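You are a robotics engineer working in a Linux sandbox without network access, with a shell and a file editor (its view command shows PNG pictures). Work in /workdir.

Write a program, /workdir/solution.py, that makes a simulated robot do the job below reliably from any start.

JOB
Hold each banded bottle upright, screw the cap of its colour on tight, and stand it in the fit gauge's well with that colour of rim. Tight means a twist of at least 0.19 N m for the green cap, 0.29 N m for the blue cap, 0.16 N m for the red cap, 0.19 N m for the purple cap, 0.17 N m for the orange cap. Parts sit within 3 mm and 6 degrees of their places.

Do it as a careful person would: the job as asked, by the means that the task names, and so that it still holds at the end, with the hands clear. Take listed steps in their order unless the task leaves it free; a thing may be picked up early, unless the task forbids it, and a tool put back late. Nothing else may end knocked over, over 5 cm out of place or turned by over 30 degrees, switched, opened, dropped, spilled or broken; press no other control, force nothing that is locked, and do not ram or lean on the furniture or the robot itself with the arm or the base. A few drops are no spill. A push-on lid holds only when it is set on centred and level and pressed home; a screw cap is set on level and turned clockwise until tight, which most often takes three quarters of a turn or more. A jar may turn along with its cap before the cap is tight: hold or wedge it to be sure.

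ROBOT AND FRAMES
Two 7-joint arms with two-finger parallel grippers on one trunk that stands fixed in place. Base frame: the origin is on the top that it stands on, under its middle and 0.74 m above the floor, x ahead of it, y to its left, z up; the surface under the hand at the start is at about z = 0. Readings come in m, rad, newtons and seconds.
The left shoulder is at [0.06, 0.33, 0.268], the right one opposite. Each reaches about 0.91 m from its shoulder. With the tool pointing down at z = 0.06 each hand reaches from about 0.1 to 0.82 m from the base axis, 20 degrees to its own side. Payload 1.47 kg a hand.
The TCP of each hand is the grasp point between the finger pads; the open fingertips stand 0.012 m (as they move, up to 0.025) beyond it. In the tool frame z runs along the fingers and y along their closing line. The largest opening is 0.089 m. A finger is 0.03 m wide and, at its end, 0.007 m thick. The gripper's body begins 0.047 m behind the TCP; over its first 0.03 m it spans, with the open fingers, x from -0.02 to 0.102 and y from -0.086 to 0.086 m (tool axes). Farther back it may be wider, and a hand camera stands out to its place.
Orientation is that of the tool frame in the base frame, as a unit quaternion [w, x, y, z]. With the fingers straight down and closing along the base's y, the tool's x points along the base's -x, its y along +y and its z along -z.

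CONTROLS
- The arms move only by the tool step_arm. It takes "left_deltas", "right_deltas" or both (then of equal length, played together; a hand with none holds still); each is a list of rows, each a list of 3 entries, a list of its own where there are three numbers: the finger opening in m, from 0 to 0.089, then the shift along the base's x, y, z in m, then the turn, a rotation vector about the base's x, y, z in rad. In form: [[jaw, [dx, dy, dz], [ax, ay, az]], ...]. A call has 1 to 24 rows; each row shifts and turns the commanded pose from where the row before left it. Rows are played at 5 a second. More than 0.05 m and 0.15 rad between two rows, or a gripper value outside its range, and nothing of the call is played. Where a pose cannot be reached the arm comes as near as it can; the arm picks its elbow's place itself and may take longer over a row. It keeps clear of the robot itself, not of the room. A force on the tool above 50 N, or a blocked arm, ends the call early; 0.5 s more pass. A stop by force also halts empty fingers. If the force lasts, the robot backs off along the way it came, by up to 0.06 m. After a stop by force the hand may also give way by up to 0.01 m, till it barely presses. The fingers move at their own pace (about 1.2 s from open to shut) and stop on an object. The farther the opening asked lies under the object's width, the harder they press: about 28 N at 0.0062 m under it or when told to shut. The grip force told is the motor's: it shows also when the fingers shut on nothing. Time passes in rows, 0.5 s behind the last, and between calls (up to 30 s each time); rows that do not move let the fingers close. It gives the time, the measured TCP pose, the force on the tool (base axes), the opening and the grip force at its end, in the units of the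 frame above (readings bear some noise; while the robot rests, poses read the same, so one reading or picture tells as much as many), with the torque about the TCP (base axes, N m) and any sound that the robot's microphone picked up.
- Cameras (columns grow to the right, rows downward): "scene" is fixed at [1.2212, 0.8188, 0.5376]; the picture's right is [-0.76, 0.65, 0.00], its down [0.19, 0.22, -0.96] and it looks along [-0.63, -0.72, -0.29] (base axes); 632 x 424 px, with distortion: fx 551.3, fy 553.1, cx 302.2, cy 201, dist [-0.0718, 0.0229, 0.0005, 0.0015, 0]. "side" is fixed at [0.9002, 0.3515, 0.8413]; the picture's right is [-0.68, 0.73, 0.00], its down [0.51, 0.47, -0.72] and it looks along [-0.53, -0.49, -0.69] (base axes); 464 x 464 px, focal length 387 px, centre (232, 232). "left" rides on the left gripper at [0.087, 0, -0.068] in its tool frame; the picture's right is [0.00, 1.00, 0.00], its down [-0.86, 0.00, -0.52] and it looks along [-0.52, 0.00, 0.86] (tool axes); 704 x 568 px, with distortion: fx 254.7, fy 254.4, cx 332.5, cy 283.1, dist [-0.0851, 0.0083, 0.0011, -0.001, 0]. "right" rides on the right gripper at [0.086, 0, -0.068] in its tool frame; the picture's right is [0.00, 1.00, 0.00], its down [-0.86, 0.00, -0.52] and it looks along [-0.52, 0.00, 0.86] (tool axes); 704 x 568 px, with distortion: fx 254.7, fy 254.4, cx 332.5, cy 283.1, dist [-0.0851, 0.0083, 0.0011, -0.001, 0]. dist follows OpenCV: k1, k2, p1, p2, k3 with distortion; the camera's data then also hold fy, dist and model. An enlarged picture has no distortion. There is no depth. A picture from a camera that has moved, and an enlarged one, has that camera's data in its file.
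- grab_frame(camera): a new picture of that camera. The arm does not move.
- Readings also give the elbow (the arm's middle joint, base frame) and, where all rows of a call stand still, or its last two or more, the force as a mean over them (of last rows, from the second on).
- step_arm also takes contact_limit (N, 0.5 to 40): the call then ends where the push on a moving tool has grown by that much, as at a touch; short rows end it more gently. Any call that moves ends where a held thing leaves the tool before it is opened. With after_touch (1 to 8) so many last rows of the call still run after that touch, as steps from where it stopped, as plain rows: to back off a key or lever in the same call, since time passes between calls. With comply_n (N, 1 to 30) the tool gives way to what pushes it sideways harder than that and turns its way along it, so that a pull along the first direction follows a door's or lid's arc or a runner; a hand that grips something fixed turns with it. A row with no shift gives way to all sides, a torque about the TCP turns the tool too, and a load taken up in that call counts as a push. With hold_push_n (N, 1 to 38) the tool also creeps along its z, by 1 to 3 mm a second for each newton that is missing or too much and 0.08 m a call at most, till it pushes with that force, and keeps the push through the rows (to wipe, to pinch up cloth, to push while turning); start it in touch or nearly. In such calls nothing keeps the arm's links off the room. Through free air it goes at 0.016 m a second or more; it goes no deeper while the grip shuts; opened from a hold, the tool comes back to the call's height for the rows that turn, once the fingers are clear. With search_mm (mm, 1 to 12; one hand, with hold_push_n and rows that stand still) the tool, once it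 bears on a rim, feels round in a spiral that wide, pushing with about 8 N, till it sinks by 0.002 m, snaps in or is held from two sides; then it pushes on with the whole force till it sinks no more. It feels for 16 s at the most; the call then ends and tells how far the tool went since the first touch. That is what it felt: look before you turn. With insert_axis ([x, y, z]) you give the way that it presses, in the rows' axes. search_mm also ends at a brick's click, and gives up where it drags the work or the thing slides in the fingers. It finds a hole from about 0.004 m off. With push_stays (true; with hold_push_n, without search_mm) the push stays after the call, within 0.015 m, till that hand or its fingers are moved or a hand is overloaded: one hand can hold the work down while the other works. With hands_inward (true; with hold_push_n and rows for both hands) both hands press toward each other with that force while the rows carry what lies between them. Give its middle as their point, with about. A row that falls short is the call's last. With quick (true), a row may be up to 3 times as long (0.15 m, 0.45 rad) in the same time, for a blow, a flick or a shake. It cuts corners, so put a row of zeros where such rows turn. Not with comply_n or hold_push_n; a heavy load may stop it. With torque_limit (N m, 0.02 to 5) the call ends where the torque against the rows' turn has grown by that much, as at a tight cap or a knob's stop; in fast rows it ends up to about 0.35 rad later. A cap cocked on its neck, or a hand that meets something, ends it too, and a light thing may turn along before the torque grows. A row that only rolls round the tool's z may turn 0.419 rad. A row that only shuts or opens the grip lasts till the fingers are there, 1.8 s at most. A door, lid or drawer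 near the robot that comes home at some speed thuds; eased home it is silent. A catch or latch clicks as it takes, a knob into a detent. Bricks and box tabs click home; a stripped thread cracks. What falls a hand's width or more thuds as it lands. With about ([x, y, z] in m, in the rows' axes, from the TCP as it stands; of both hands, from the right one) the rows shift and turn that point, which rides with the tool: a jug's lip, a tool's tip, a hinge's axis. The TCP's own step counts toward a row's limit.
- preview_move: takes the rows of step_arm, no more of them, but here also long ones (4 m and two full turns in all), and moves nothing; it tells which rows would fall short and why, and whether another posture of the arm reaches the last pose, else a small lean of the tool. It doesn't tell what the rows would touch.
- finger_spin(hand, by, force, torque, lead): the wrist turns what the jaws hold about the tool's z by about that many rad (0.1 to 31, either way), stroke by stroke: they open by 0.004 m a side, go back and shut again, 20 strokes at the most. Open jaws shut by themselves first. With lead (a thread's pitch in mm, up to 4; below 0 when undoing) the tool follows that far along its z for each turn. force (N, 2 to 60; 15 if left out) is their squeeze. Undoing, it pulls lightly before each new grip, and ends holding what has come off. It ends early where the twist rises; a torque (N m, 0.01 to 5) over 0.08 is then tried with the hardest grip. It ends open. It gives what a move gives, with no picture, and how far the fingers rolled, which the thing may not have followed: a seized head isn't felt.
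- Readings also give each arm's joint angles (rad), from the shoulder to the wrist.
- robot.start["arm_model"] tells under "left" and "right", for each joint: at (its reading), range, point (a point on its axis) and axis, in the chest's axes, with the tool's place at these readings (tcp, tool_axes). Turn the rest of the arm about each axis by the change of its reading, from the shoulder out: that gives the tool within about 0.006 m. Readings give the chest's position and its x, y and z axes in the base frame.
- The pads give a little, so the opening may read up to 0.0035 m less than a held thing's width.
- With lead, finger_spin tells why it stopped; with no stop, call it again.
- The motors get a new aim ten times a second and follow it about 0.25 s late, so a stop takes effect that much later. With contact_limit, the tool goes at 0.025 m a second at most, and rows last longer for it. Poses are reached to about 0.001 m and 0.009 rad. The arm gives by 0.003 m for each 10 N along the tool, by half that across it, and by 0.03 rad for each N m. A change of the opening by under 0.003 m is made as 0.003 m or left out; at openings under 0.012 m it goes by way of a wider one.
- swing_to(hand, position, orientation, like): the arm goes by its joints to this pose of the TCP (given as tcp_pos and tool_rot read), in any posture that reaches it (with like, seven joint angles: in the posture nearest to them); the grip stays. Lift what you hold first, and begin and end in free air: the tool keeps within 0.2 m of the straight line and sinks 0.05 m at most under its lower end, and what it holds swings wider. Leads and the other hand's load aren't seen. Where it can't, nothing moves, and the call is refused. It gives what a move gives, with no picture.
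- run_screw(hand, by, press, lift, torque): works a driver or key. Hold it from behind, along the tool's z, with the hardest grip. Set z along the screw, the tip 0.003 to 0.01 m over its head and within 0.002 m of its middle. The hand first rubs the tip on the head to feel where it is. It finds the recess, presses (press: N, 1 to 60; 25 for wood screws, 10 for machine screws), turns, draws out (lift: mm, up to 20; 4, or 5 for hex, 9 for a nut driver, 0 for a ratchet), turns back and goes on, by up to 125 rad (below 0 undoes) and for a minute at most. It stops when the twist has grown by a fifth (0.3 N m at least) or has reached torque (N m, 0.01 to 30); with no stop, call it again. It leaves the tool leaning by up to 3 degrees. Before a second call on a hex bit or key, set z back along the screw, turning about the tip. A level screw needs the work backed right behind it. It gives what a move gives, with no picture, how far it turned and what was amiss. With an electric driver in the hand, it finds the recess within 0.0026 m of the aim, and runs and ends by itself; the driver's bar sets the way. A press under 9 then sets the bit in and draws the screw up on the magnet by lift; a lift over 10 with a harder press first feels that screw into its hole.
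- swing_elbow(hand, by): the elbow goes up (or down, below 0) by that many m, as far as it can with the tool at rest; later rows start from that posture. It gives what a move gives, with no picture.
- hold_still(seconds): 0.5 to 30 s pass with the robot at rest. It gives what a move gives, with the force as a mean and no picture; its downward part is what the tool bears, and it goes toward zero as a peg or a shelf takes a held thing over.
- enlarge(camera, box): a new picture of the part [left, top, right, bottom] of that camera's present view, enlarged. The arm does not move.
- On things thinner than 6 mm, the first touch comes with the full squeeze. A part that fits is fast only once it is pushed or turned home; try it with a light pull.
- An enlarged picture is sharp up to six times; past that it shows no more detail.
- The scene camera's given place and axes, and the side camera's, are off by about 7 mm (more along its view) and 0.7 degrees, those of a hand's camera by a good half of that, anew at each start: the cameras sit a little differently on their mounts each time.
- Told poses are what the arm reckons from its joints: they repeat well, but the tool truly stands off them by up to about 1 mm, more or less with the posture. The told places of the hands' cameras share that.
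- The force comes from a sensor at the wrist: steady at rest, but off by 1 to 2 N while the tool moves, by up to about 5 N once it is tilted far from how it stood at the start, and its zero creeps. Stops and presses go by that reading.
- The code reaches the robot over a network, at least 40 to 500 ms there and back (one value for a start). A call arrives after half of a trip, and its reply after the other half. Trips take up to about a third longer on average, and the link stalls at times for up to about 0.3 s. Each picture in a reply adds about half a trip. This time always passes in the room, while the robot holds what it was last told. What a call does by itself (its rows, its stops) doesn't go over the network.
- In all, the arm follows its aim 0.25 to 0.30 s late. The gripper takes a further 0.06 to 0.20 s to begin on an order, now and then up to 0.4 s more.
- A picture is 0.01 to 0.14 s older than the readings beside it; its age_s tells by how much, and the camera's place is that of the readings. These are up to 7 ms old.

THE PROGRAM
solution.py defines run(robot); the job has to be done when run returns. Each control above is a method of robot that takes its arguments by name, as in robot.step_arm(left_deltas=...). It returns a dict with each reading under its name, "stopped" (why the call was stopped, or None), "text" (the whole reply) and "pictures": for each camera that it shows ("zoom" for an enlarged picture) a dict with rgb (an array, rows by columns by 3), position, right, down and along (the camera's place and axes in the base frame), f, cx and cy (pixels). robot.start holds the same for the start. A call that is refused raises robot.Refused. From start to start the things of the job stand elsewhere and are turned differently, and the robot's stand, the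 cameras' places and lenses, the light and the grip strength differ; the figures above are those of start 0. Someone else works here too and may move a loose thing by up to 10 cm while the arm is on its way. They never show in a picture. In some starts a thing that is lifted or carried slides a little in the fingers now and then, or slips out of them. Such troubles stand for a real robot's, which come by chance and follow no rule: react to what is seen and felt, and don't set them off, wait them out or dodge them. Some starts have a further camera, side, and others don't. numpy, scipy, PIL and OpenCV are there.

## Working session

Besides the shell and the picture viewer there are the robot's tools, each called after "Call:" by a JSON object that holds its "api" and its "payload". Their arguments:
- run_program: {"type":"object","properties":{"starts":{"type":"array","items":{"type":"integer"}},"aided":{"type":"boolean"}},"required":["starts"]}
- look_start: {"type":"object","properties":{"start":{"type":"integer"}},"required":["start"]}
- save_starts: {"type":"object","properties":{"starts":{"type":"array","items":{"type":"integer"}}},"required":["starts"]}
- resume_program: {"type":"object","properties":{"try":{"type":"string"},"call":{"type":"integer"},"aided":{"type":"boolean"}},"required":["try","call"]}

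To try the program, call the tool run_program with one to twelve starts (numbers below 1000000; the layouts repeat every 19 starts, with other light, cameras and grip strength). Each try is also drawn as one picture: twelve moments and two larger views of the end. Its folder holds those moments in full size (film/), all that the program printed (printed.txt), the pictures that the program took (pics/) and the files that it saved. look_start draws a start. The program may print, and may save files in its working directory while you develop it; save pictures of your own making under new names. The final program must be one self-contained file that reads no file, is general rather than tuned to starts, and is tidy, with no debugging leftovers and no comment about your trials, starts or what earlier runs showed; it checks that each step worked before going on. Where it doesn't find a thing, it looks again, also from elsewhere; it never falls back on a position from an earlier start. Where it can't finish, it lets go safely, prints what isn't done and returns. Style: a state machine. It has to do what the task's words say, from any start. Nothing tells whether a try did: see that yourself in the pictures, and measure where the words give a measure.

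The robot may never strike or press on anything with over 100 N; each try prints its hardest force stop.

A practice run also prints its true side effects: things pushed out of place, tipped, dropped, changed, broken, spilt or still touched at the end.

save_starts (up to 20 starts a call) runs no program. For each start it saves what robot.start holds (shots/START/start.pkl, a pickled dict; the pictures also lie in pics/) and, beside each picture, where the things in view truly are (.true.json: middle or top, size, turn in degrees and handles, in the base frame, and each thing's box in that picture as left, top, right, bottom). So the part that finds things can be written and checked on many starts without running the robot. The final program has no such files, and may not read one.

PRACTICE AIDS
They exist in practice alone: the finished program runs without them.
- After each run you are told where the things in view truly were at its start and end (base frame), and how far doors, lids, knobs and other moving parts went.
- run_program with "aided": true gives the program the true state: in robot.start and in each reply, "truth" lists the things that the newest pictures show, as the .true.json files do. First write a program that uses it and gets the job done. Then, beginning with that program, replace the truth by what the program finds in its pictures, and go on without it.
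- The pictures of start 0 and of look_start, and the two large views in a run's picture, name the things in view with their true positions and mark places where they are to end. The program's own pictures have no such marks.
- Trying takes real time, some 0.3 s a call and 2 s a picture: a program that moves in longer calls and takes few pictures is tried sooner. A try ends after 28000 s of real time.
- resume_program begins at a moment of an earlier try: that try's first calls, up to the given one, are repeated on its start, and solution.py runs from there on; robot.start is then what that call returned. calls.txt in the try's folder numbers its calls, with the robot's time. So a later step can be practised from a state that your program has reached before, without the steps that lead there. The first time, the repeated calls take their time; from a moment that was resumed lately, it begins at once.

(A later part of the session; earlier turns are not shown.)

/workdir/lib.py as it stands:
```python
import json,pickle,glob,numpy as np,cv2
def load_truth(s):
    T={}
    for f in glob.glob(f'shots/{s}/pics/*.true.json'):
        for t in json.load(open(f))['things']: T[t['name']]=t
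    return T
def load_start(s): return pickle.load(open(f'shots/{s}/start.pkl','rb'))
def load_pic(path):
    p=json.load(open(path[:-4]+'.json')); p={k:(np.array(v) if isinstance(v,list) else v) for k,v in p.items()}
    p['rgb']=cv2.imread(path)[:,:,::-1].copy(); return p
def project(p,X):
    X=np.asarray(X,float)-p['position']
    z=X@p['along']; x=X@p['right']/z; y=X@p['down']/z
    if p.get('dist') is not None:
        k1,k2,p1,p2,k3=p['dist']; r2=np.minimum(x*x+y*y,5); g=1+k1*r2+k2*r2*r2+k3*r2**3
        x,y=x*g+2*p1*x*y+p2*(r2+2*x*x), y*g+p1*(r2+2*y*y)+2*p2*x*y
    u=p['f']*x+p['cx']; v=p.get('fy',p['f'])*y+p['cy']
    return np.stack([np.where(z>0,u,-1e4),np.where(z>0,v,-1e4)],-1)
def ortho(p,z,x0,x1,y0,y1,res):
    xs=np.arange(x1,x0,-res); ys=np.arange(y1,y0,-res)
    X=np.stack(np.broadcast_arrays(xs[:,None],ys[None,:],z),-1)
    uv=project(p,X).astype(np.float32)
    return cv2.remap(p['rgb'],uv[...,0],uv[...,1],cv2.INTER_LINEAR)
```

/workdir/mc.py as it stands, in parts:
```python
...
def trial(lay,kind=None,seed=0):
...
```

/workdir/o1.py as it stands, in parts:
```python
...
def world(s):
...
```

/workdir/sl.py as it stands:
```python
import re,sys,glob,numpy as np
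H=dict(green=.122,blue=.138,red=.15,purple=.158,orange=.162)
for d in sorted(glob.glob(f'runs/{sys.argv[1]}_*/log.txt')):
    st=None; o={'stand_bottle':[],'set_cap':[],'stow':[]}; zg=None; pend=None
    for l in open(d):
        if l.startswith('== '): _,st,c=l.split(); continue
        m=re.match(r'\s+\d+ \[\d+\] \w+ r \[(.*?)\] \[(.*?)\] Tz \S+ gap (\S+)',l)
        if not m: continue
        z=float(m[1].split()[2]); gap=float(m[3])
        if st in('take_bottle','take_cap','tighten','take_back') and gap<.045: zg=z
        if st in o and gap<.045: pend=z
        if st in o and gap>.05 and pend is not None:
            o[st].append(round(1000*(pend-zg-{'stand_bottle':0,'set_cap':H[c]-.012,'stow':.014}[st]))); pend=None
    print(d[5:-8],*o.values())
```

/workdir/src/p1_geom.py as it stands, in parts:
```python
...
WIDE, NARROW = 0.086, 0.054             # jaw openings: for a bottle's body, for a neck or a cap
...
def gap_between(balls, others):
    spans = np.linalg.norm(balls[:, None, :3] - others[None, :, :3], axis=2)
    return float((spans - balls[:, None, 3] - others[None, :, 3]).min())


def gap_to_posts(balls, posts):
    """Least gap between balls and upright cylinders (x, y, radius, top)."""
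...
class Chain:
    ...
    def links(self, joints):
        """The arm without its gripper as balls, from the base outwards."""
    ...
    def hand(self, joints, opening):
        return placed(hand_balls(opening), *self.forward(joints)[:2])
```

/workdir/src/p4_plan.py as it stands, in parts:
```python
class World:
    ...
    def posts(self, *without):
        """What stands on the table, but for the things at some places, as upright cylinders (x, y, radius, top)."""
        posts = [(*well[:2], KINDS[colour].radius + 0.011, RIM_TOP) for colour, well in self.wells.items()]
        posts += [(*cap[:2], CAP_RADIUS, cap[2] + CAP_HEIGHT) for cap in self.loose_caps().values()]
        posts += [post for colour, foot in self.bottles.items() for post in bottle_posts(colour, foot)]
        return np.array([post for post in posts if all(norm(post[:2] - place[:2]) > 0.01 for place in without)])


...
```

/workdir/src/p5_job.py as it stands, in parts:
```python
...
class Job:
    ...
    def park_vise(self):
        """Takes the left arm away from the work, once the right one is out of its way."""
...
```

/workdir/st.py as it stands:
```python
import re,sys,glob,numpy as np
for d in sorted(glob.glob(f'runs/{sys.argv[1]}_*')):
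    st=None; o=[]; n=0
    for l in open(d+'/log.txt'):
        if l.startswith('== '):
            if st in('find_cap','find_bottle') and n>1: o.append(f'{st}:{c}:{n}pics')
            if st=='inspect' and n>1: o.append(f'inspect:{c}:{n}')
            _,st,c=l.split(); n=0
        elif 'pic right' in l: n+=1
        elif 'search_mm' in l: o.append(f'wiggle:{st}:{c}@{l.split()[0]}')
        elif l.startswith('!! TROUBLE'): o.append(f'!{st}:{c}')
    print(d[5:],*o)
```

Call:
{"api": "run_program", "payload": {"starts": [7474,218,30046,208,30001,200,30014,30019,30026,30045,212,30004]}}

```text
start 7474: the program ran to its end; ended at 1052 s after 564 calls; force stops 0; side effects: none; picture: runs/024_start7474/film.png
truly, at the start (base frame, m): fit gauge middle [0.301, -0.109, 0.027], turned 11.0 degrees; green banded bottle middle [0.521, -0.192, 0.065], turned 134.0 degrees; blue banded bottle middle [0.516, -0.466, 0.069], turned 43.0 degrees; red banded bottle middle [0.491, -0.279, 0.079], turned 129.0 degrees; purple banded bottle middle [0.39, -0.342, 0.079], turned -18.0 degrees; orange banded bottle middle [0.594, -0.379, 0.085], turned 139.0 degrees; green cap middle [0.105, 0.097, 0.013], turned 57.0 degrees; blue cap middle [0.084, 0.195, 0.013], turned 57.0 degrees; red cap middle [0.202, 0.12, 0.013], turned 57.0 degrees; purple cap middle [0.143, 0.157, 0.013], turned 57.0 degrees; orange cap middle [0.046, 0.134, 0.013], turned 57.0 degrees; bottle tray middle [0.546, -0.286, 0.006], turned 134.0 degrees; cap tray middle [0.124, 0.127, 0.006], turned 147.0 degrees
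truly, at the end (base frame, m): fit gauge middle [0.301, -0.109, 0.027], turned 11.0 degrees; green banded bottle middle [0.221, -0.163, 0.075], turned 44.0 degrees; blue banded bottle middle [0.31, -0.145, 0.083], turned -170.0 degrees; red banded bottle middle [0.396, -0.129, 0.089], turned -80.0 degrees; purple banded bottle middle [0.25, -0.078, 0.093], turned -65.0 degrees; orange banded bottle middle [0.336, -0.062, 0.095], turned 27.0 degrees; green cap middle [0.221, -0.163, 0.13], turned 60.0 degrees; blue cap middle [0.31, -0.145, 0.146], turned 20.0 degrees; red cap middle [0.396, -0.129, 0.158], turned -120.0 degrees; purple cap middle [0.25, -0.078, 0.166], turned -31.0 degrees; orange cap middle [0.336, -0.062, 0.17], turned -69.0 degrees; cap tray middle [0.124, 0.127, 0.006], turned 147.0 degrees; bottle tray middle [0.546, -0.286, 0.006], turned 134.0 degrees
green: tightened to 0.29 N m and standing in its well
blue: tightened to 0.41 N m and standing in its well
red: tightened to 0.27 N m and standing in its well
purple: tightened to 0.29 N m and standing in its well
orange: tightened to 0.27 N m and standing in its well

start 218: the program ran to its end; ended at 1140 s after 520 calls; force stops 0; side effects: none; picture: runs/024_start218/film.png
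truly, at the start (base frame, m): fit gauge middle [0.272, -0.12, 0.027], turned 57.0 degrees; green banded bottle middle [0.479, -0.172, 0.065], turned 135.0 degrees; blue banded bottle middle [0.379, -0.347, 0.069], turned 100.0 degrees; red banded bottle middle [0.612, -0.196, 0.075], turned -54.0 degrees; purple banded bottle middle [0.43, -0.239, 0.083], turned 65.0 degrees; orange banded bottle middle [0.575, -0.326, 0.085], turned 99.0 degrees; green cap middle [0.113, 0.106, 0.013], turned 50.0 degrees; blue cap middle [0.106, 0.206, 0.013], turned 50.0 degrees; red cap middle [0.213, 0.115, 0.013], turned 50.0 degrees; purple cap middle [0.16, 0.161, 0.013], turned 50.0 degrees; orange cap middle [0.06, 0.151, 0.013], turned 50.0 degrees; bottle tray middle [0.506, -0.265, 0.006], turned 135.0 degrees; cap tray middle [0.136, 0.133, 0.006], turned 140.0 degrees
truly, at the end (base frame, m): fit gauge middle [0.272, -0.12, 0.027], turned 57.0 degrees; green banded bottle middle [0.256, -0.214, 0.075], turned 24.0 degrees; blue banded bottle middle [0.305, -0.14, 0.083], turned -124.0 degrees; red banded bottle middle [0.351, -0.067, 0.089], turned 109.0 degrees; purple banded bottle middle [0.217, -0.136, 0.093], turned 64.0 degrees; orange banded bottle middle [0.265, -0.064, 0.095], turned 7.0 degrees; green cap middle [0.256, -0.214, 0.13], turned -84.0 degrees; blue cap middle [0.305, -0.14, 0.146], turned 92.0 degrees; red cap middle [0.351, -0.067, 0.158], turned -113.0 degrees; purple cap middle [0.217, -0.136, 0.166], turned 38.0 degrees; orange cap middle [0.265, -0.064, 0.17], turned -29.0 degrees; cap tray middle [0.136, 0.133, 0.006], turned 140.0 degrees; bottle tray middle [0.506, -0.265, 0.006], turned 135.0 degrees
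green: tightened to 0.30 N m and standing in its well
blue: tightened to 0.43 N m and standing in its well
red: tightened to 0.24 N m and standing in its well
purple: tightened to 0.28 N m and standing in its well
orange: tightened to 0.28 N m and standing in its well

start 30046: the program ran to its end; ended at 1059 s after 522 calls; force stops 0; side effects: none; picture: runs/024_start30046/film.png
truly, at the start (base frame, m): fit gauge middle [0.301, -0.109, 0.027], turned 11.0 degrees; green banded bottle middle [0.521, -0.192, 0.065], turned 134.0 degrees; blue banded bottle middle [0.516, -0.466, 0.069], turned 43.0 degrees; red banded bottle middle [0.491, -0.279, 0.079], turned 129.0 degrees; purple banded bottle middle [0.39, -0.342, 0.079], turned -18.0 degrees; orange banded bottle middle [0.594, -0.379, 0.085], turned 139.0 degrees; green cap middle [0.105, 0.097, 0.013], turned 57.0 degrees; blue cap middle [0.084, 0.195, 0.013], turned 57.0 degrees; red cap middle [0.202, 0.12, 0.013], turned 57.0 degrees; purple cap middle [0.143, 0.157, 0.013], turned 57.0 degrees; orange cap middle [0.046, 0.134, 0.013], turned 57.0 degrees; bottle tray middle [0.546, -0.286, 0.006], turned 134.0 degrees; cap tray middle [0.124, 0.127, 0.006], turned 147.0 degrees
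truly, at the end (base frame, m): fit gauge middle [0.301, -0.109, 0.027], turned 11.0 degrees; green banded bottle middle [0.222, -0.162, 0.075], turned 143.0 degrees; blue banded bottle middle [0.308, -0.144, 0.083], turned -165.0 degrees; red banded bottle middle [0.395, -0.129, 0.089], turned -83.0 degrees; purple banded bottle middle [0.252, -0.078, 0.093], turned -65.0 degrees; orange banded bottle middle [0.338, -0.062, 0.095], turned 27.0 degrees; green cap middle [0.222, -0.162, 0.13], turned 154.0 degrees; blue cap middle [0.308, -0.144, 0.146], turned 23.0 degrees; red cap middle [0.395, -0.129, 0.158], turned -121.0 degrees; purple cap middle [0.252, -0.078, 0.166], turned -32.0 degrees; orange cap middle [0.338, -0.062, 0.17], turned -69.0 degrees; cap tray middle [0.124, 0.127, 0.006], turned 147.0 degrees; bottle tray middle [0.546, -0.286, 0.006], turned 134.0 degrees
green: tightened to 0.32 N m and standing in its well
blue: tightened to 0.44 N m and standing in its well
red: tightened to 0.24 N m and standing in its well
purple: tightened to 0.31 N m and standing in its well
orange: tightened to 0.28 N m and standing in its well

start 208: the program ran to its end; ended at 1016 s after 522 calls; force stops 0; side effects: none; picture: runs/024_start208/film.png
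truly, at the start (base frame, m): fit gauge middle [0.333, -0.12, 0.027], turned 61.0 degrees; green banded bottle middle [0.514, -0.207, 0.065], turned 135.0 degrees; blue banded bottle middle [0.447, -0.407, 0.069], turned -34.0 degrees; red banded bottle middle [0.625, -0.317, 0.079], turned -87.0 degrees; purple banded bottle middle [0.484, -0.327, 0.083], turned 111.0 degrees; orange banded bottle middle [0.573, -0.414, 0.085], turned -125.0 degrees; green cap middle [0.111, 0.078, 0.013], turned 47.0 degrees; blue cap middle [0.109, 0.178, 0.013], turned 47.0 degrees; red cap middle [0.211, 0.083, 0.013], turned 47.0 degrees; purple cap middle [0.16, 0.131, 0.013], turned 47.0 degrees; orange cap middle [0.06, 0.125, 0.013], turned 47.0 degrees; bottle tray middle [0.541, -0.301, 0.006], turned 135.0 degrees
truly, at the end (base frame, m): fit gauge middle [0.333, -0.12, 0.027], turned 61.0 degrees; green banded bottle middle [0.324, -0.214, 0.075], turned -170.0 degrees; blue banded bottle middle [0.365, -0.137, 0.083], turned 76.0 degrees; red banded bottle middle [0.409, -0.063, 0.089], turned 89.0 degrees; purple banded bottle middle [0.277, -0.14, 0.093], turned 132.0 degrees; orange banded bottle middle [0.319, -0.063, 0.095], turned 161.0 degrees; green cap middle [0.324, -0.214, 0.13], turned 93.0 degrees; blue cap middle [0.365, -0.137, 0.146], turned 86.0 degrees; red cap middle [0.409, -0.063, 0.158], turned -121.0 degrees; purple cap middle [0.277, -0.14, 0.166], turned 38.0 degrees; orange cap middle [0.319, -0.063, 0.17], turned -57.0 degrees; cap tray middle [0.136, 0.104, 0.006], turned 137.0 degrees; bottle tray middle [0.541, -0.301, 0.006], turned 135.0 degrees
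green: tightened to 0.30 N m and standing in its well
blue: tightened to 0.45 N m and standing in its well
red: tightened to 0.25 N m and standing in its well
purple: tightened to 0.29 N m and standing in its well
orange: tightened to 0.27 N m and standing in its well

start 30001: the program ran to its end; ended at 1126 s after 538 calls; force stops 0; side effects: none; picture: runs/024_start30001/film.png
truly, at the start (base frame, m): fit gauge middle [0.416, -0.116, 0.027], turned -41.0 degrees; green banded bottle middle [0.585, -0.278, 0.065], turned 135.0 degrees; blue banded bottle middle [0.654, -0.235, 0.069], turned -125.0 degrees; red banded bottle middle [0.559, -0.357, 0.079], turned -41.0 degrees; purple banded bottle middle [0.517, -0.477, 0.079], turned 174.0 degrees; orange banded bottle middle [0.698, -0.432, 0.085], turned -32.0 degrees; green cap middle [0.174, 0.062, 0.013], turned 35.0 degrees; blue cap middle [0.193, 0.161, 0.013], turned 35.0 degrees; red cap middle [0.273, 0.046, 0.013], turned 35.0 degrees; purple cap middle [0.233, 0.103, 0.013], turned 35.0 degrees; orange cap middle [0.134, 0.119, 0.013], turned 35.0 degrees; bottle tray middle [0.612, -0.371, 0.006], turned 135.0 degrees; cap tray middle [0.204, 0.083, 0.006], turned 125.0 degrees
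truly, at the end (base frame, m): fit gauge middle [0.416, -0.116, 0.027], turned -41.0 degrees; green banded bottle middle [0.326, -0.086, 0.075], turned 100.0 degrees; blue banded bottle middle [0.393, -0.143, 0.083], turned -55.0 degrees; red banded bottle middle [0.458, -0.202, 0.089], turned 54.0 degrees; purple banded bottle middle [0.409, -0.059, 0.093], turned 102.0 degrees; orange banded bottle middle [0.474, -0.117, 0.095], turned 148.0 degrees; green cap middle [0.326, -0.086, 0.13], turned -31.0 degrees; blue cap middle [0.393, -0.143, 0.146], turned 127.0 degrees; red cap middle [0.458, -0.202, 0.158], turned 123.0 degrees; purple cap middle [0.409, -0.059, 0.166], turned -70.0 degrees; orange cap middle [0.474, -0.117, 0.17], turned -168.0 degrees; cap tray middle [0.204, 0.083, 0.006], turned 125.0 degrees; bottle tray middle [0.612, -0.371, 0.006], turned 135.0 degrees
green: tightened to 0.29 N m and standing in its well
blue: tightened to 0.41 N m and standing in its well
red: tightened to 0.24 N m and standing in its well
purple: tightened to 0.29 N m and standing in its well
orange: tightened to 0.27 N m and standing in its well

start 200: the program ran to its end; ended at 1107 s after 533 calls; force stops 0; side effects: none; picture: runs/024_start200/film.png
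truly, at the start (base frame, m): fit gauge middle [0.566, -0.293, 0.027], turned 51.0 degrees; green banded bottle middle [0.726, -0.419, 0.065], turned 135.0 degrees; blue banded bottle middle [0.797, -0.585, 0.073], turned 44.0 degrees; red banded bottle middle [0.894, -0.479, 0.075], turned 43.0 degrees; purple banded bottle middle [0.64, -0.604, 0.079], turned 148.0 degrees; orange banded bottle middle [0.747, -0.512, 0.085], turned 75.0 degrees; green cap middle [0.285, -0.084, 0.013], turned 54.0 degrees; blue cap middle [0.271, 0.016, 0.013], turned 54.0 degrees; red cap middle [0.384, -0.067, 0.013], turned 54.0 degrees; purple cap middle [0.328, -0.026, 0.013], turned 54.0 degrees; orange cap middle [0.229, -0.042, 0.013], turned 54.0 degrees; cap tray middle [0.306, -0.055, 0.006], turned 144.0 degrees
truly, at the end (base frame, m): fit gauge middle [0.566, -0.293, 0.027], turned 51.0 degrees; green banded bottle middle [0.539, -0.387, 0.075], turned -143.0 degrees; blue banded bottle middle [0.595, -0.315, 0.083], turned -169.0 degrees; red banded bottle middle [0.649, -0.25, 0.089], turned -100.0 degrees; purple banded bottle middle [0.507, -0.304, 0.093], turned 162.0 degrees; orange banded bottle middle [0.563, -0.235, 0.095], turned -11.0 degrees; green cap middle [0.539, -0.387, 0.13], turned -109.0 degrees; blue cap middle [0.595, -0.315, 0.146], turned 133.0 degrees; red cap middle [0.649, -0.25, 0.158], turned 172.0 degrees; purple cap middle [0.507, -0.304, 0.166], turned 172.0 degrees; orange cap middle [0.563, -0.235, 0.17], turned -38.0 degrees; cap tray middle [0.306, -0.055, 0.006], turned 144.0 degrees; bottle tray middle [0.753, -0.513, 0.006], turned 135.0 degrees
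green: tightened to 0.29 N m and standing in its well
blue: tightened to 0.43 N m and standing in its well
red: tightened to 0.26 N m and standing in its well
purple: tightened to 0.29 N m and standing in its well
orange: tightened to 0.28 N m and standing in its well

start 30014: the program ran to its end; ended at 1225 s after 528 calls; force stops 0; side effects: none; picture: runs/024_start30014/film.png
truly, at the start (base frame, m): fit gauge middle [0.507, -0.315, 0.027], turned -145.0 degrees; green banded bottle middle [0.729, -0.414, 0.065], turned 140.0 degrees; blue banded bottle middle [0.687, -0.645, 0.069], turned 124.0 degrees; red banded bottle middle [0.874, -0.526, 0.079], turned 22.0 degrees; purple banded bottle middle [0.702, -0.508, 0.083], turned 140.0 degrees; orange banded bottle middle [0.626, -0.585, 0.081], turned 40.0 degrees; green cap middle [0.291, -0.087, 0.013], turned 45.0 degrees; blue cap middle [0.292, 0.013, 0.013], turned 45.0 degrees; red cap middle [0.391, -0.085, 0.013], turned 45.0 degrees; purple cap middle [0.342, -0.036, 0.013], turned 45.0 degrees; orange cap middle [0.241, -0.038, 0.013], turned 45.0 degrees; cap tray middle [0.316, -0.062, 0.006], turned 135.0 degrees
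truly, at the end (base frame, m): fit gauge middle [0.507, -0.315, 0.027], turned -145.0 degrees; green banded bottle middle [0.556, -0.233, 0.075], turned 0.0 degrees; blue banded bottle middle [0.484, -0.285, 0.083], turned 76.0 degrees; red banded bottle middle [0.412, -0.335, 0.089], turned 41.0 degrees; purple banded bottle middle [0.563, -0.32, 0.093], turned -61.0 degrees; orange banded bottle middle [0.493, -0.37, 0.095], turned 127.0 degrees; green cap middle [0.556, -0.233, 0.13], turned -8.0 degrees; blue cap middle [0.484, -0.285, 0.146], turned -65.0 degrees; red cap middle [0.412, -0.335, 0.158], turned 51.0 degrees; purple cap middle [0.563, -0.32, 0.166], turned 160.0 degrees; orange cap middle [0.493, -0.37, 0.17], turned -179.0 degrees; cap tray middle [0.316, -0.062, 0.006], turned 135.0 degrees; bottle tray middle [0.764, -0.505, 0.006], turned 140.0 degrees
green: tightened to 0.30 N m and standing in its well
blue: tightened to 0.41 N m and standing in its well
red: tightened to 0.28 N m and standing in its well
purple: tightened to 0.28 N m and standing in its well
orange: tightened to 0.28 N m and standing in its well

start 30019: the program ran to its end; ended at 1056 s after 516 calls; force stops 0; side effects: none; picture: runs/024_start30019/film.png
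truly, at the start (base frame, m): fit gauge middle [0.333, -0.12, 0.027], turned 61.0 degrees; green banded bottle middle [0.514, -0.207, 0.065], turned 135.0 degrees; blue banded bottle middle [0.447, -0.407, 0.069], turned -34.0 degrees; red banded bottle middle [0.625, -0.317, 0.079], turned -87.0 degrees; purple banded bottle middle [0.484, -0.327, 0.083], turned 111.0 degrees; orange banded bottle middle [0.573, -0.414, 0.085], turned -125.0 degrees; green cap middle [0.111, 0.078, 0.013], turned 47.0 degrees; blue cap middle [0.109, 0.178, 0.013], turned 47.0 degrees; red cap middle [0.211, 0.083, 0.013], turned 47.0 degrees; purple cap middle [0.16, 0.131, 0.013], turned 47.0 degrees; orange cap middle [0.06, 0.125, 0.013], turned 47.0 degrees; bottle tray middle [0.541, -0.301, 0.006], turned 135.0 degrees
truly, at the end (base frame, m): fit gauge middle [0.333, -0.12, 0.027], turned 61.0 degrees; green banded bottle middle [0.324, -0.215, 0.075], turned -167.0 degrees; blue banded bottle middle [0.366, -0.14, 0.083], turned 76.0 degrees; red banded bottle middle [0.41, -0.062, 0.089], turned 90.0 degrees; purple banded bottle middle [0.279, -0.142, 0.093], turned 132.0 degrees; orange banded bottle middle [0.323, -0.063, 0.095], turned 159.0 degrees; green cap middle [0.324, -0.215, 0.13], turned 1.0 degrees; blue cap middle [0.366, -0.14, 0.146], turned -108.0 degrees; red cap middle [0.41, -0.062, 0.158], turned -121.0 degrees; purple cap middle [0.279, -0.142, 0.166], turned 41.0 degrees; orange cap middle [0.323, -0.063, 0.17], turned -58.0 degrees; cap tray middle [0.136, 0.104, 0.006], turned 137.0 degrees; bottle tray middle [0.541, -0.301, 0.006], turned 135.0 degrees
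green: tightened to 0.30 N m and standing in its well
blue: tightened to 0.42 N m and standing in its well
red: tightened to 0.26 N m and standing in its well
purple: tightened to 0.30 N m and standing in its well
orange: tightened to 0.26 N m and standing in its well

start 30026: the program ran to its end; ended at 1108 s after 532 calls; force stops 0; side effects: none; picture: runs/024_start30026/film.png
truly, at the start (base frame, m): fit gauge middle [0.369, -0.105, 0.027], turned 39.0 degrees; green banded bottle middle [0.585, -0.278, 0.065], turned 135.0 degrees; blue banded bottle middle [0.687, -0.402, 0.073], turned 36.0 degrees; red banded bottle middle [0.726, -0.313, 0.075], turned 45.0 degrees; purple banded bottle middle [0.575, -0.404, 0.083], turned -149.0 degrees; orange banded bottle middle [0.478, -0.437, 0.081], turned 26.0 degrees; green cap middle [0.167, 0.064, 0.013], turned 38.0 degrees; blue cap middle [0.182, 0.163, 0.013], turned 38.0 degrees; red cap middle [0.267, 0.052, 0.013], turned 38.0 degrees; purple cap middle [0.224, 0.108, 0.013], turned 38.0 degrees; orange cap middle [0.125, 0.119, 0.013], turned 38.0 degrees; bottle tray middle [0.612, -0.371, 0.006], turned 135.0 degrees; cap tray middle [0.196, 0.086, 0.006], turned 128.0 degrees
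truly, at the end (base frame, m): fit gauge middle [0.369, -0.105, 0.027], turned 39.0 degrees; green banded bottle middle [0.324, -0.189, 0.075], turned -179.0 degrees; blue banded bottle middle [0.391, -0.134, 0.083], turned 124.0 degrees; red banded bottle middle [0.461, -0.079, 0.089], turned -143.0 degrees; purple banded bottle middle [0.311, -0.104, 0.093], turned -151.0 degrees; orange banded bottle middle [0.378, -0.049, 0.095], turned -61.0 degrees; green cap middle [0.324, -0.189, 0.13], turned 82.0 degrees; blue cap middle [0.391, -0.134, 0.146], turned 159.0 degrees; red cap middle [0.461, -0.079, 0.158], turned -144.0 degrees; purple cap middle [0.311, -0.104, 0.166], turned 11.0 degrees; orange cap middle [0.378, -0.049, 0.17], turned -78.0 degrees; cap tray middle [0.196, 0.086, 0.006], turned 128.0 degrees
green: tightened to 0.32 N m and standing in its well
blue: tightened to 0.43 N m and standing in its well
red: tightened to 0.27 N m and standing in its well
purple: tightened to 0.31 N m and standing in its well
orange: tightened to 0.27 N m and standing in its well

start 30045: the program ran to its end; ended at 1187 s after 555 calls; force stops 0; side effects: none; picture: runs/024_start30045/film.png
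truly, at the start (base frame, m): fit gauge middle [0.369, -0.105, 0.027], turned 39.0 degrees; green banded bottle middle [0.585, -0.278, 0.065], turned 135.0 degrees; blue banded bottle middle [0.687, -0.402, 0.073], turned 36.0 degrees; red banded bottle middle [0.726, -0.313, 0.075], turned 45.0 degrees; purple banded bottle middle [0.575, -0.404, 0.083], turned -149.0 degrees; orange banded bottle middle [0.478, -0.437, 0.081], turned 26.0 degrees; green cap middle [0.167, 0.064, 0.013], turned 38.0 degrees; blue cap middle [0.182, 0.163, 0.013], turned 38.0 degrees; red cap middle [0.267, 0.052, 0.013], turned 38.0 degrees; purple cap middle [0.224, 0.108, 0.013], turned 38.0 degrees; orange cap middle [0.125, 0.119, 0.013], turned 38.0 degrees; cap tray middle [0.196, 0.086, 0.006], turned 128.0 degrees
truly, at the end (base frame, m): fit gauge middle [0.369, -0.105, 0.027], turned 39.0 degrees; green banded bottle middle [0.325, -0.189, 0.075], turned 178.0 degrees; blue banded bottle middle [0.392, -0.133, 0.083], turned 167.0 degrees; red banded bottle middle [0.461, -0.079, 0.089], turned -146.0 degrees; purple banded bottle middle [0.312, -0.103, 0.093], turned -157.0 degrees; orange banded bottle middle [0.379, -0.048, 0.095], turned -65.0 degrees; green cap middle [0.325, -0.189, 0.13], turned 96.0 degrees; blue cap middle [0.392, -0.133, 0.146], turned 159.0 degrees; red cap middle [0.461, -0.079, 0.158], turned -145.0 degrees; purple cap middle [0.312, -0.103, 0.166], turned -5.0 degrees; orange cap middle [0.379, -0.048, 0.17], turned -81.0 degrees; cap tray middle [0.196, 0.086, 0.006], turned 128.0 degrees
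green: tightened to 0.29 N m and standing in its well
blue: tightened to 0.43 N m and standing in its well
red: tightened to 0.26 N m and standing in its well
purple: tightened to 0.28 N m and standing in its well
orange: tightened to 0.27 N m and standing in its well

start 212: the program ran to its end; ended at 974 s after 524 calls; force stops 0; side effects: none; picture: runs/024_start212/film.png
truly, at the start (base frame, m): fit gauge middle [0.363, -0.114, 0.027], turned 87.0 degrees; green banded bottle middle [0.545, -0.245, 0.065], turned 136.0 degrees; blue banded bottle middle [0.465, -0.433, 0.069], turned 131.0 degrees; red banded bottle middle [0.573, -0.387, 0.079], turned 167.0 degrees; purple banded bottle middle [0.494, -0.311, 0.083], turned 126.0 degrees; orange banded bottle middle [0.536, -0.479, 0.081], turned -165.0 degrees; green cap middle [0.128, 0.07, 0.013], turned 38.0 degrees; blue cap middle [0.141, 0.169, 0.013], turned 38.0 degrees; red cap middle [0.227, 0.059, 0.013], turned 38.0 degrees; purple cap middle [0.184, 0.114, 0.013], turned 38.0 degrees; orange cap middle [0.085, 0.125, 0.013], turned 38.0 degrees; cap tray middle [0.156, 0.092, 0.006], turned 128.0 degrees
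truly, at the end (base frame, m): fit gauge middle [0.363, -0.114, 0.027], turned 87.0 degrees; green banded bottle middle [0.397, -0.203, 0.075], turned -129.0 degrees; blue banded bottle middle [0.402, -0.117, 0.083], turned -41.0 degrees; red banded bottle middle [0.406, -0.029, 0.089], turned 55.0 degrees; purple banded bottle middle [0.324, -0.155, 0.093], turned 164.0 degrees; orange banded bottle middle [0.327, -0.069, 0.095], turned 158.0 degrees; green cap middle [0.397, -0.203, 0.13], turned 115.0 degrees; blue cap middle [0.402, -0.117, 0.146], turned -159.0 degrees; red cap middle [0.406, -0.029, 0.158], turned -78.0 degrees; purple cap middle [0.324, -0.155, 0.166], turned 57.0 degrees; orange cap middle [0.327, -0.069, 0.17], turned -37.0 degrees; cap tray middle [0.156, 0.092, 0.006], turned 128.0 degrees; bottle tray middle [0.574, -0.338, 0.006], turned 136.0 degrees
green: tightened to 0.32 N m and standing in its well
blue: tightened to 0.42 N m and standing in its well
red: tightened to 0.25 N m and standing in its well
purple: tightened to 0.29 N m and standing in its well
orange: tightened to 0.28 N m and standing in its well

start 30004: the program ran to its end; ended at 976 s after 520 calls; force stops 0; side effects: none; picture: runs/024_start30004/film.png
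truly, at the start (base frame, m): fit gauge middle [0.363, -0.114, 0.027], turned 87.0 degrees; green banded bottle middle [0.545, -0.245, 0.065], turned 136.0 degrees; blue banded bottle middle [0.465, -0.433, 0.069], turned 131.0 degrees; red banded bottle middle [0.573, -0.387, 0.079], turned 167.0 degrees; purple banded bottle middle [0.494, -0.311, 0.083], turned 126.0 degrees; orange banded bottle middle [0.536, -0.479, 0.081], turned -165.0 degrees; green cap middle [0.128, 0.07, 0.013], turned 38.0 degrees; blue cap middle [0.141, 0.169, 0.013], turned 38.0 degrees; red cap middle [0.227, 0.059, 0.013], turned 38.0 degrees; purple cap middle [0.184, 0.114, 0.013], turned 38.0 degrees; orange cap middle [0.085, 0.125, 0.013], turned 38.0 degrees; cap tray middle [0.156, 0.092, 0.006], turned 128.0 degrees
truly, at the end (base frame, m): fit gauge middle [0.363, -0.114, 0.027], turned 87.0 degrees; green banded bottle middle [0.396, -0.202, 0.075], turned -132.0 degrees; blue banded bottle middle [0.401, -0.117, 0.083], turned -44.0 degrees; red banded bottle middle [0.407, -0.03, 0.089], turned 54.0 degrees; purple banded bottle middle [0.322, -0.156, 0.093], turned 161.0 degrees; orange banded bottle middle [0.329, -0.069, 0.095], turned 153.0 degrees; green cap middle [0.396, -0.202, 0.13], turned 112.0 degrees; blue cap middle [0.401, -0.117, 0.146], turned -160.0 degrees; red cap middle [0.407, -0.03, 0.158], turned -80.0 degrees; purple cap middle [0.322, -0.156, 0.166], turned 57.0 degrees; orange cap middle [0.329, -0.069, 0.17], turned -38.0 degrees; cap tray middle [0.156, 0.092, 0.006], turned 128.0 degrees; bottle tray middle [0.574, -0.338, 0.006], turned 136.0 degrees
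green: tightened to 0.29 N m and standing in its well
blue: tightened to 0.41 N m and standing in its well
red: tightened to 0.24 N m and standing in its well
purple: tightened to 0.28 N m and standing in its well
orange: tightened to 0.26 N m and standing in its well
```

View /workdir/runs/024_start7474/film.png

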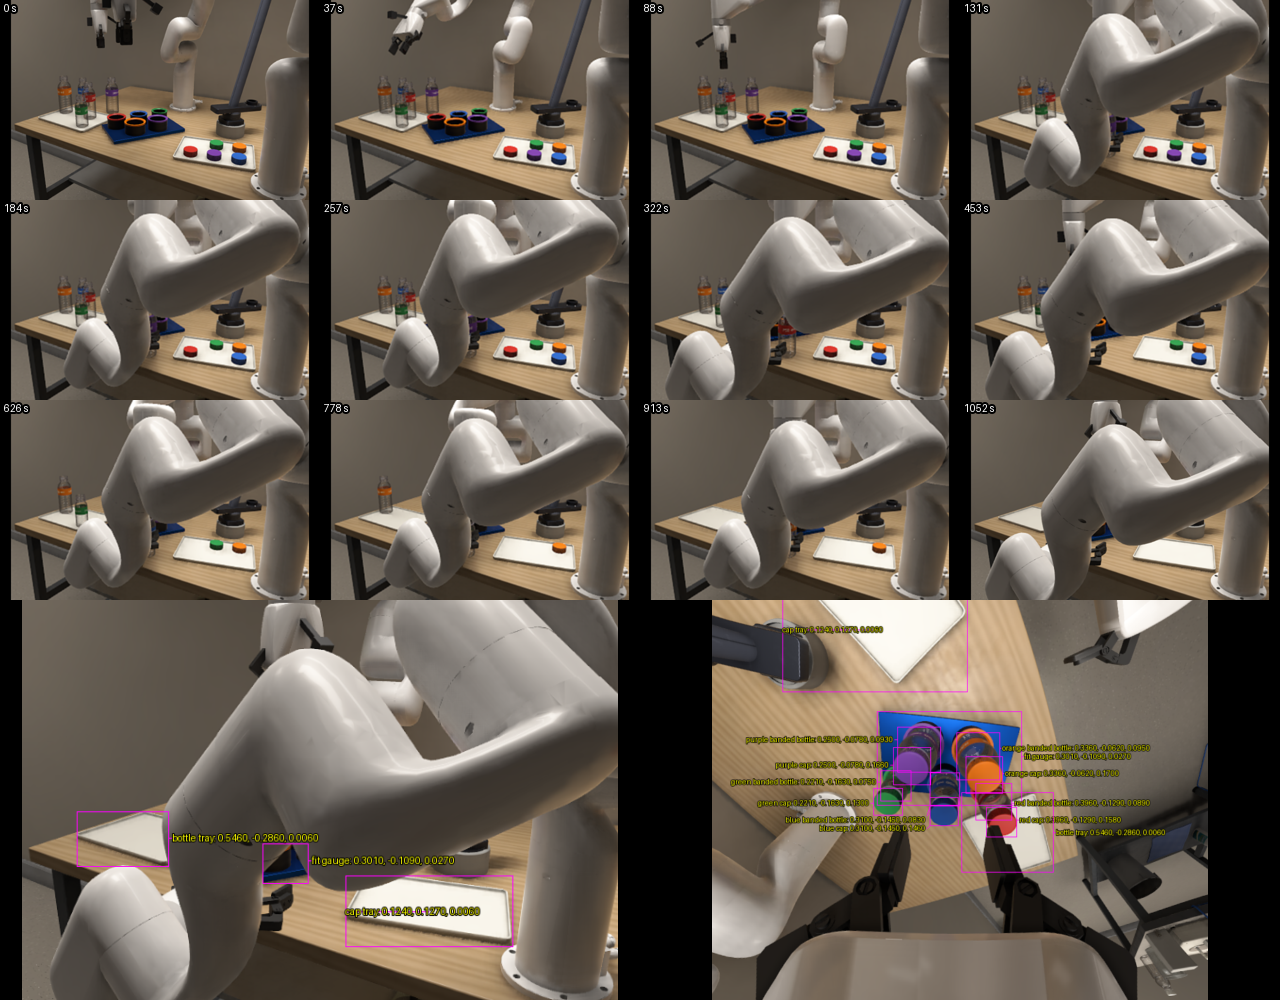

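```bash
cd /workdir && python3 st.py 024 2>&1 | tail -30; python3 sl.py '024' 2>&1 | tail -20; grep -l TROUBLE runs/024_*/log.txt
```

```text
024_start200 wiggle:set_cap:orange@293
024_start208
024_start212
024_start218 wiggle:set_cap:green@281
024_start30001 wiggle:set_cap:blue@393 wiggle:set_cap:orange@492
024_start30004 wiggle:set_cap:red@473
024_start30014 wiggle:set_cap:orange@95
024_start30019 find_cap:blue:3pics
024_start30026
024_start30045 wiggle:set_cap:orange@96 wiggle:set_cap:red@511
024_start30046
024_start7474
024_start200 [0, -4, -4, -4, 0] [-2, -2, -2, -3, -2] [0, 0, 0, 0, 0]
024_start208 [0, -4, -4, -4, -4] [-3, -7, -7, -3, -2] [0, 0, 0, 1, 0]
024_start212 [0, -4, -4, 0, -4] [-2, -3, -3, -3, -3] [0, 0, 0, 0, 0]
024_start218 [0, -4, -4, -4, 0] [-2, -3, -2, -5, -5] [0, 0, 0, 0, 0]
024_start30001 [0, -4, -4, 0, -4] [-2, -3, -3, -7, -3] [0, 0, 0, 0, 0]
024_start30004 [0, -4, -4, 0, -4] [-2, -3, -2, -3, -2] [0, 0, 0, 0, 0]
024_start30014 [0, -4, -4, 0, -4] [-4, -3, -2, -3, -3] [0, 0, 0, 0, 0]
024_start30019 [0, -4, -4, -4, -4] [-3, -3, 0, -3, -2] [0, 0, 0, 0, 0]
024_start30026 [0, -4, -4, -4, 0] [-3, -2, -2, -2, -2] [0, 0, 0, 0, 0]
024_start30045 [0, -4, -4, -4, 1] [-3, -3, -3, -2, -2] [0, 0, 0, 0, 0]
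024_start30046 [1, -4, 0, -4, -4] [-3, -3, -2, -2, -3] [0, 0, 0, 0, 0]
024_start7474 [0, -4, 0, -4, -4] [-2, -3, -3, -3, -3] [0, 0, 0, 0, 0]
```

```bash
cd /workdir && tail -5 runs/024_start7474/log.txt | cut -c1-200; ls runs/024_start7474 | head; head -c 600 runs/024_start7474/calls.txt; echo; grep -n "step_ l" runs/024_start7474/log.txt | tail -2 | cut -c1-200; cat mc.py | head -120
```

```text
== inspect orange
  562 [1050] swing r [ 0.2953 -0.0789  0.3   ] [-0.4 -0.1 -0.5] Tz -0.01 gap 0.0535 j7 -1.04   
  563 [1051] step_ r [ 0.2953 -0.0789  0.3   ] [-0.5 -0.1 -0.6] Tz -0.01 gap 0.0535 j7 -1.04 {'contact_limit': 8}  
  564 pic right
== choose orange
calls.txt
film
film.png
log.txt
pics
printed.txt
solution.py
1 1.5 s step_arm
2 2.4 s step_arm
3 4.1 s swing_to
4 5.6 s swing_to
5 7.2 s swing_to
6 11.1 s swing_to
7 13.0 s swing_to
8 14.9 s swing_to
9 16.7 s swing_to
10 17.6 s step_arm
11 17.7 s grab_frame
12 19.6 s swing_to
13 21.5 s swing_to
14 22.4 s step_arm
15 22.6 s grab_frame
16 24.8 s swing_to
17 26.9 s swing_to
18 29.0 s swing_to
19 29.9 s step_arm
20 30.0 s grab_frame
21 36.9 s swing_to
22 38.6 s swing_to
23 40.2 s swing_to
24 43.9 s step_arm
25 44.0 s grab_frame
26 45.4 s step_arm
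27 49.2 s swing_to
28 52.8 s step_arm
29 53.0 s grab_frame
30 54.4 s step_arm
31 55.9 s swing_to
32 56.8 s step_
641:  550 [1019] step_ l [0.3324 0.0868 0.0666] [ 0.2 -0.1 -0.3] Tz 0.0 gap 0.0857 j7 -2.47   
642:  551 [1024] step_ l [0.3961 0.15   0.0708] [ 0.7 -0.3 -0.2] Tz -0.08 gap 0.0857 j7 -2.41 {'contact_limit': 8}  
"""Kinematic stand-in: runs the state machine with true places, to exercise the planner."""
import sys,types,time,pickle,io,contextlib,re,glob,json
for p in('p1_geom','p2_arm','p3_vision','p4_plan','p5_job'): exec(open(f'src/{p}.py').read())
from lib import load_start,load_truth
np.set_printoptions(precision=3,suppress=True,linewidth=220)
def tfoot(T,n): t=T[n]; return np.array([*t['centre'][:2],t['foot_top_z'][0]])
class Fake:
    class Refused(Exception): pass
    def __init__(s,st):
        s.start=st; s.r=dict(st); s.ch={h:Chain(st,h) for h in('left','right')}; s.calls=0; s.back=0
        for h in s.ch: s.set(h,np.array(st[h+'_joint angles']))
        s.start=dict(s.r)
    def set(s,h,j):
        p,a,_,_=s.ch[h].forward(j); s.r=dict(s.r); s.r.update({h+'_tcp_pos':p,h+'_tool_rot':np.roll(Rotation.from_matrix(a).as_quat(),1),h+'_joint angles':j,'stopped':None})
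        if h=='right': l=s.ch[h].links(j); s.back=max(s.back,(l[:,:3]@BACKWARD+l[:,3]).max())
    def step_arm(s,left_deltas=None,right_deltas=None,**o):
        h='left' if left_deltas else 'right'; rows=left_deltas or right_deltas; j=np.array(s.r[h+'_joint angles']); p,a,_,_=s.ch[h].forward(j); s.calls+=1
        for k,(g,d,t) in enumerate(rows):
            p=p+d; a=rotation(t)@a
            if k%3==2 or k==len(rows)-1:
                keep=Chain.STRETCHED; Chain.STRETCHED=0; n=s.ch[h].inverse(p,a,j); Chain.STRETCHED=keep
                if n is not None: j=n
        s.set(h,j); s.r[h+'_finger_gap']=max(g,.041); return s.r
    def swing_to(s,hand,like,**o): s.calls+=1; s.set(hand,np.array(like)); return s.r
def lower(self,depth,force):
    d={.03:.02,.032:.02,.058:.05}.get(depth); self.step(-(d or depth)*UP); return d is not None
Arm.lower=lower; Arm.grips=lambda s,r:s.holds(); Chain.limits_=None
def rects(T,skip):
    return [(np.array(t['centre']),np.radians(t['yaw']),np.array(t['size'][:2])/2) for n,t in T.items() if n in('cap tray','bottle tray','fit gauge') and n not in skip]
class Sim(Job):
    def look(s,camera='right'): return None
    def track(s,view): s.event(); s.world.caps.update({c:s.caps[c] for c in s.world.loose_caps()})
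    def event(s):
        s.n+=1
        if s.move and s.n==s.move[0]:
            _,kind,rng=s.move
            for _ in range(300):
                d=heading_vector(rng.uniform(0,2*np.pi))*rng.uniform(.06,.10)
                if kind=='gauge':
                    m,h=gauge_pose(s.wells); m=m+d; pts=np.array([m+rotation(h*UP)@[x*GAUGE_HALF[0],y*GAUGE_HALF[1],0] for x in np.linspace(-1,1,9) for y in np.linspace(-1,1,7)])
                    extra=[s.stand] if s.stand is not None and s.load is None else []
                    ok=all(outside_box(pts,*r).min()>0.002 for r in rects(s.T,['fit gauge'])) and all(np.linalg.norm((pts-e)[:,:2],axis=1).min()>.05 for e in extra); r=.08
                else:
                    c=s.colour
                    if c is None or c in s.world.capped: s.move=(s.n+1,kind,rng); return
                    things=s.caps if kind=='cap' else s.bottles; pts=(things[c]+d)[None]; r=.11
                    if kind=='bottle' and s.load is not None: s.move=(s.n+1,kind,rng); return
                    oth=[p for k,p in [*s.caps.items(),*s.world.bottles.items()] if p is not things[c]]
                    ok=outside_box(pts,*gauge_pose(s.wells),GAUGE_HALF).min()>.03 and min(norm((pts[0]-p)[:2]) for p in oth)>.06
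                ok=ok and (pts@-BACKWARD).max()<.335 and all(np.linalg.norm((pts-b)[:,:2],axis=1).min()>r for b in(s.left.chain.shoulder,s.right.chain.shoulder))
                ok=ok and gap_between(np.column_stack([pts,np.full(len(pts),.02)]),np.vstack([MAST,s.left.chain.hand(s.left.joints,WIDE)]))>0
                if ok:
                    if kind=='gauge': s.wells=wells_at(m,h)
                    else: things[c]=pts[0]
                    s.note=f'{kind} {s.colour} by {d[:2]}'; return
    def survey(s):
        s.right.set_jaws(NARROW); s.park_vise(); w=s.world
        w.caps.update(s.caps); w.bottles.update({c:p for c,p in s.bottles.items() if c not in w.stowed}); w.place_gauge(s.wells)
        for v,_ in zip(s.look_round(),range(3)): pass
        if w.room is None: [s.look_down(at_height(np.mean(list(w.caps.values()),axis=0),.15),a) for a in(.6,-2)]
        [s.look_down(s.over_gauge(.23),a) for a in(-2.3,-.8,.8,2.3)]
        w.room=np.min([outside_box(TABLE_GRID,*r)-.003 for r in rects(s.T,['fit gauge'])]+[.352+TABLE_GRID@BACKWARD],axis=0)
        return State.CHOOSE
    def watch_gauge(s,v):
        s.event()
        if norm(s.wells['red']-s.world.wells['red'])>0: s.world.place_gauge(s.wells); raise Trouble('moved')
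        return {c:np.zeros(3) for c in KINDS}
    def find_bottle(s):
        s.event(); f=s.world.bottles[s.colour]=s.bottles[s.colour]; s.look_from(*s.plan.best_pose(s.plan.view_poses(s.colour,f,[]),rise=0)); return State.TAKE_BOTTLE
    def find_cap(s):
        s.event(); f=s.world.caps[s.colour]=s.caps[s.colour]; p,a=s.plan.best_pose(s.plan.cap_poses(f),f); s.look_from(p+.06*UP,a); s.tilts+='c' if abs(stance(a)[1])>.1 else ''; return State.TAKE_CAP
    def hold_bottle(s): s.bottles[s.colour]=s.stand; s.left.creep(*body_grip(s.stand,s.vise_heading)); s.left.set_jaws(0); return State.FEEL_NECK
    def feel_neck(s):
        s.mouth=s.stand+KINDS[s.colour].height*UP
        for h in(np.pi,np.pi/2): s.reach_down(s.mouth+.007*UP,tool_axes(s.vise_heading+h))
        return State.TAKE_BACK if s.colour in s.twists else State.FIND_CAP
    def screw(s): s.regrip(-.4); s.twists[s.colour]=1; return State.TAKE_BACK
    def stow(s): s.tilts+='w' if abs(s.load.tilt)>.1 else ''; return Job.stow(s)
    def place_vise(s): s.tilts+='V'; return Job.place_vise(s)
def trial(lay,kind=None,seed=0):
    st=load_start(lay); T=load_truth(lay)
    for k in range(lay+19,25,19): T={**load_truth(k),**T}
    rob=Fake(st); j=Sim(rob); j.T=T; g=T['fit gauge']; j.wells=wells_at(np.array(g['centre']),np.radians(g['yaw'])); j.n=0; j.note=''; j.tilts=''
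    j.caps={c:tfoot(T,c+' cap') for c in KINDS if c+' cap' in T}; j.bottles={c:tfoot(T,c+' banded bottle') for c in KINDS if c+' banded bottle' in T}
    for c in KINDS:
        if c not in j.caps or c not in j.bottles: j.given_up.add(c)
    rng=np.random.default_rng(seed*100+lay); j.move=(int(rng.integers(1,28)),kind,rng) if kind else None
    out=io.StringIO(); t=time.process_time()
    with contextlib.redirect_stdout(out): j.run()
    msgs=[l for l in out.getvalue().split('\n') if l and 'tightened' not in l and ': moved' not in l]
    return j,rob,msgs,time.process_time()-t
if __name__=='__main__':
    kind=None if sys.argv[1]=='none' else sys.argv[1]
    for seed in eval(sys.argv[3]) if len(sys.argv)>3 else [0]:
      for lay in eval(sys.argv[2]):
        j,rob,msgs,t=trial(lay,kind,seed)
        print(lay,seed,len(j.world.stowed),j.tilts,'back %.3f'%rob.back,'cpu %.0f'%t,j.note,'|'.join(m[:75] for m in list(dict.fromkeys(msgs))[:3]),f'({len(msgs)})' if msgs else '',flush=True)
```

```bash
cd /workdir && cp -r src old/src_before_withdraw && cat > w14.py <<'EOF'
import sys
sys.argv=['x']
exec(open('mc.py').read().split("if __name__=='__main__':")[0])
from multiprocessing import Pool
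def one(a):
    lay,kind,seed=a
    j,rob,msgs,t=trial(lay,kind,seed)
    L,R=j.left,j.right; posts=j.world.posts()
    def gaps(q):
        b=np.vstack([L.chain.links(q)[6:],L.chain.hand(q,WIDE)])
        return gap_to_posts(b,posts),gap_between(b,np.vstack([R.chain.links(R.joints),R.chain.hand(R.joints,NARROW)]))
    end=gaps(L.joints); trace=[]
    old=rob.set
    def spy(h,q):
        if h=='left':
            trace.extend(gaps(x) for x in np.linspace(L.joints,q,12))
        old(h,q)
    rob.set=spy
    try: j.park_vise(); err=''
    except Trouble as e: err=str(e)
    return lay,kind,seed,len(j.world.stowed),np.round(end,3),np.round(np.min(trace,axis=0),3),err
with Pool(4) as p:
    for r in p.imap(one,[(l,None,0) for l in range(19)]+[(l,'gauge',s) for s in(0,1) for l in range(19)]): print(*r,flush=True)
EOF
nproc; OMP_NUM_THREADS=1 timeout 560 python3 w14.py
```

```text
2
0 None 0 5 [0.13  0.259] [0.13  0.259] 
1 None 0 5 [0.155 0.328] [0.155 0.277] 
2 None 0 5 [0.168 0.322] [0.168 0.322] 
3 None 0 5 [0.125 0.298] [0.125 0.298] 
4 None 0 5 [0.154 0.277] [0.154 0.199] 
5 None 0 5 [0.146 0.311] [0.146 0.236] 
6 None 0 5 [0.127 0.263] [0.127 0.263] 
7 None 0 5 [0.144 0.27 ] [0.144 0.27 ] 
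8 None 0 5 [0.127 0.299] [0.127 0.299] 
9 None 0 5 [0.149 0.303] [0.149 0.303] 
10 None 0 5 [0.165 0.288] [0.165 0.213] 
11 None 0 5 [0.161 0.338] [0.161 0.276] 
12 None 0 5 [0.257 0.344] [0.257 0.245] 
13 None 0 5 [0.171 0.346] [0.171 0.287] 
14 None 0 5 [0.158 0.304] [0.158 0.304] 
15 None 0 5 [0.174 0.296] [0.174 0.296] 
16 None 0 5 [0.109 0.293] [0.109 0.22 ] 
17 None 0 5 [0.199 0.332] [0.199 0.27 ] 
18 None 0 5 [0.145 0.292] [0.145 0.292] 
0 gauge 0 5 [0.212 0.316] [0.212 0.316] 
1 gauge 0 5 [0.221 0.322] [0.221 0.277] 
2 gauge 0 5 [0.249 0.373] [0.249 0.318] 
3 gauge 0 5 [0.168 0.328] [0.168 0.328] 
4 gauge 0 5 [0.213 0.314] [0.213 0.29 ] 
5 gauge 0 5 [0.206 0.366] [0.206 0.299] 
6 gauge 0 5 [0.211 0.323] [0.211 0.323] 
7 gauge 0 5 [0.173 0.294] [0.173 0.294] 
8 gauge 0 5 [0.199 0.332] [0.199 0.332] 
9 gauge 0 5 [0.18  0.304] [0.18  0.304] 
10 gauge 0 5 [0.229 0.339] [0.229 0.269] 
11 gauge 0 5 [0.208 0.363] [0.208 0.3  ] 
12 gauge 0 5 [0.261 0.355] [0.261 0.255] 
13 gauge 0 5 [0.177 0.35 ] [0.177 0.292] 
14 gauge 0 5 [0.221 0.318] [0.221 0.318] 
15 gauge 0 5 [0.217 0.328] [0.217 0.328] 
16 gauge 0 5 [0.175 0.344] [0.175 0.274] 
17 gauge 0 5 [0.286 0.35 ] [0.286 0.291] 
18 gauge 0 5 [0.216 0.333] [0.216 0.333] 
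0 gauge 1 5 [0.191 0.301] [0.191 0.301] 
1 gauge 1 5 [0.225 0.334] [0.225 0.271] 
2 gauge 1 5 [0.248 0.349] [0.248 0.29 ] 
3 gauge 1 5 [0.207 0.346] [0.207 0.346] 
4 gauge 1 5 [0.222 0.332] [0.222 0.253] 
5 gauge 1 5 [0.195 0.336] [0.195 0.261] 
6 gauge 1 5 [0.189 0.307] [0.189 0.307] 
7 gauge 1 5 [0.182 0.3  ] [0.182 0.3  ] 
8 gauge 1 5 [0.188 0.338] [0.188 0.338] 
9 gauge 1 5 [0.194 0.317] [0.194 0.317] 
10 gauge 1 5 [0.188 0.313] [0.188 0.237] 
11 gauge 1 5 [0.081 0.275] [0.081 0.196] 
12 gauge 1 5 [0.317 0.395] [0.317 0.305] 
13 gauge 1 5 [0.235 0.397] [0.235 0.337] 
14 gauge 1 5 [0.242 0.321] [0.242 0.321] 
15 gauge 1 5 [0.245 0.308] [0.245 0.308] 
16 gauge 1 5 [0.169 0.336] [0.169 0.266] 
17 gauge 1 5 [0.204 0.301] [0.204 0.296] 
18 gauge 1 5 [0.131 0.3  ] [0.131 0.3  ] 
```

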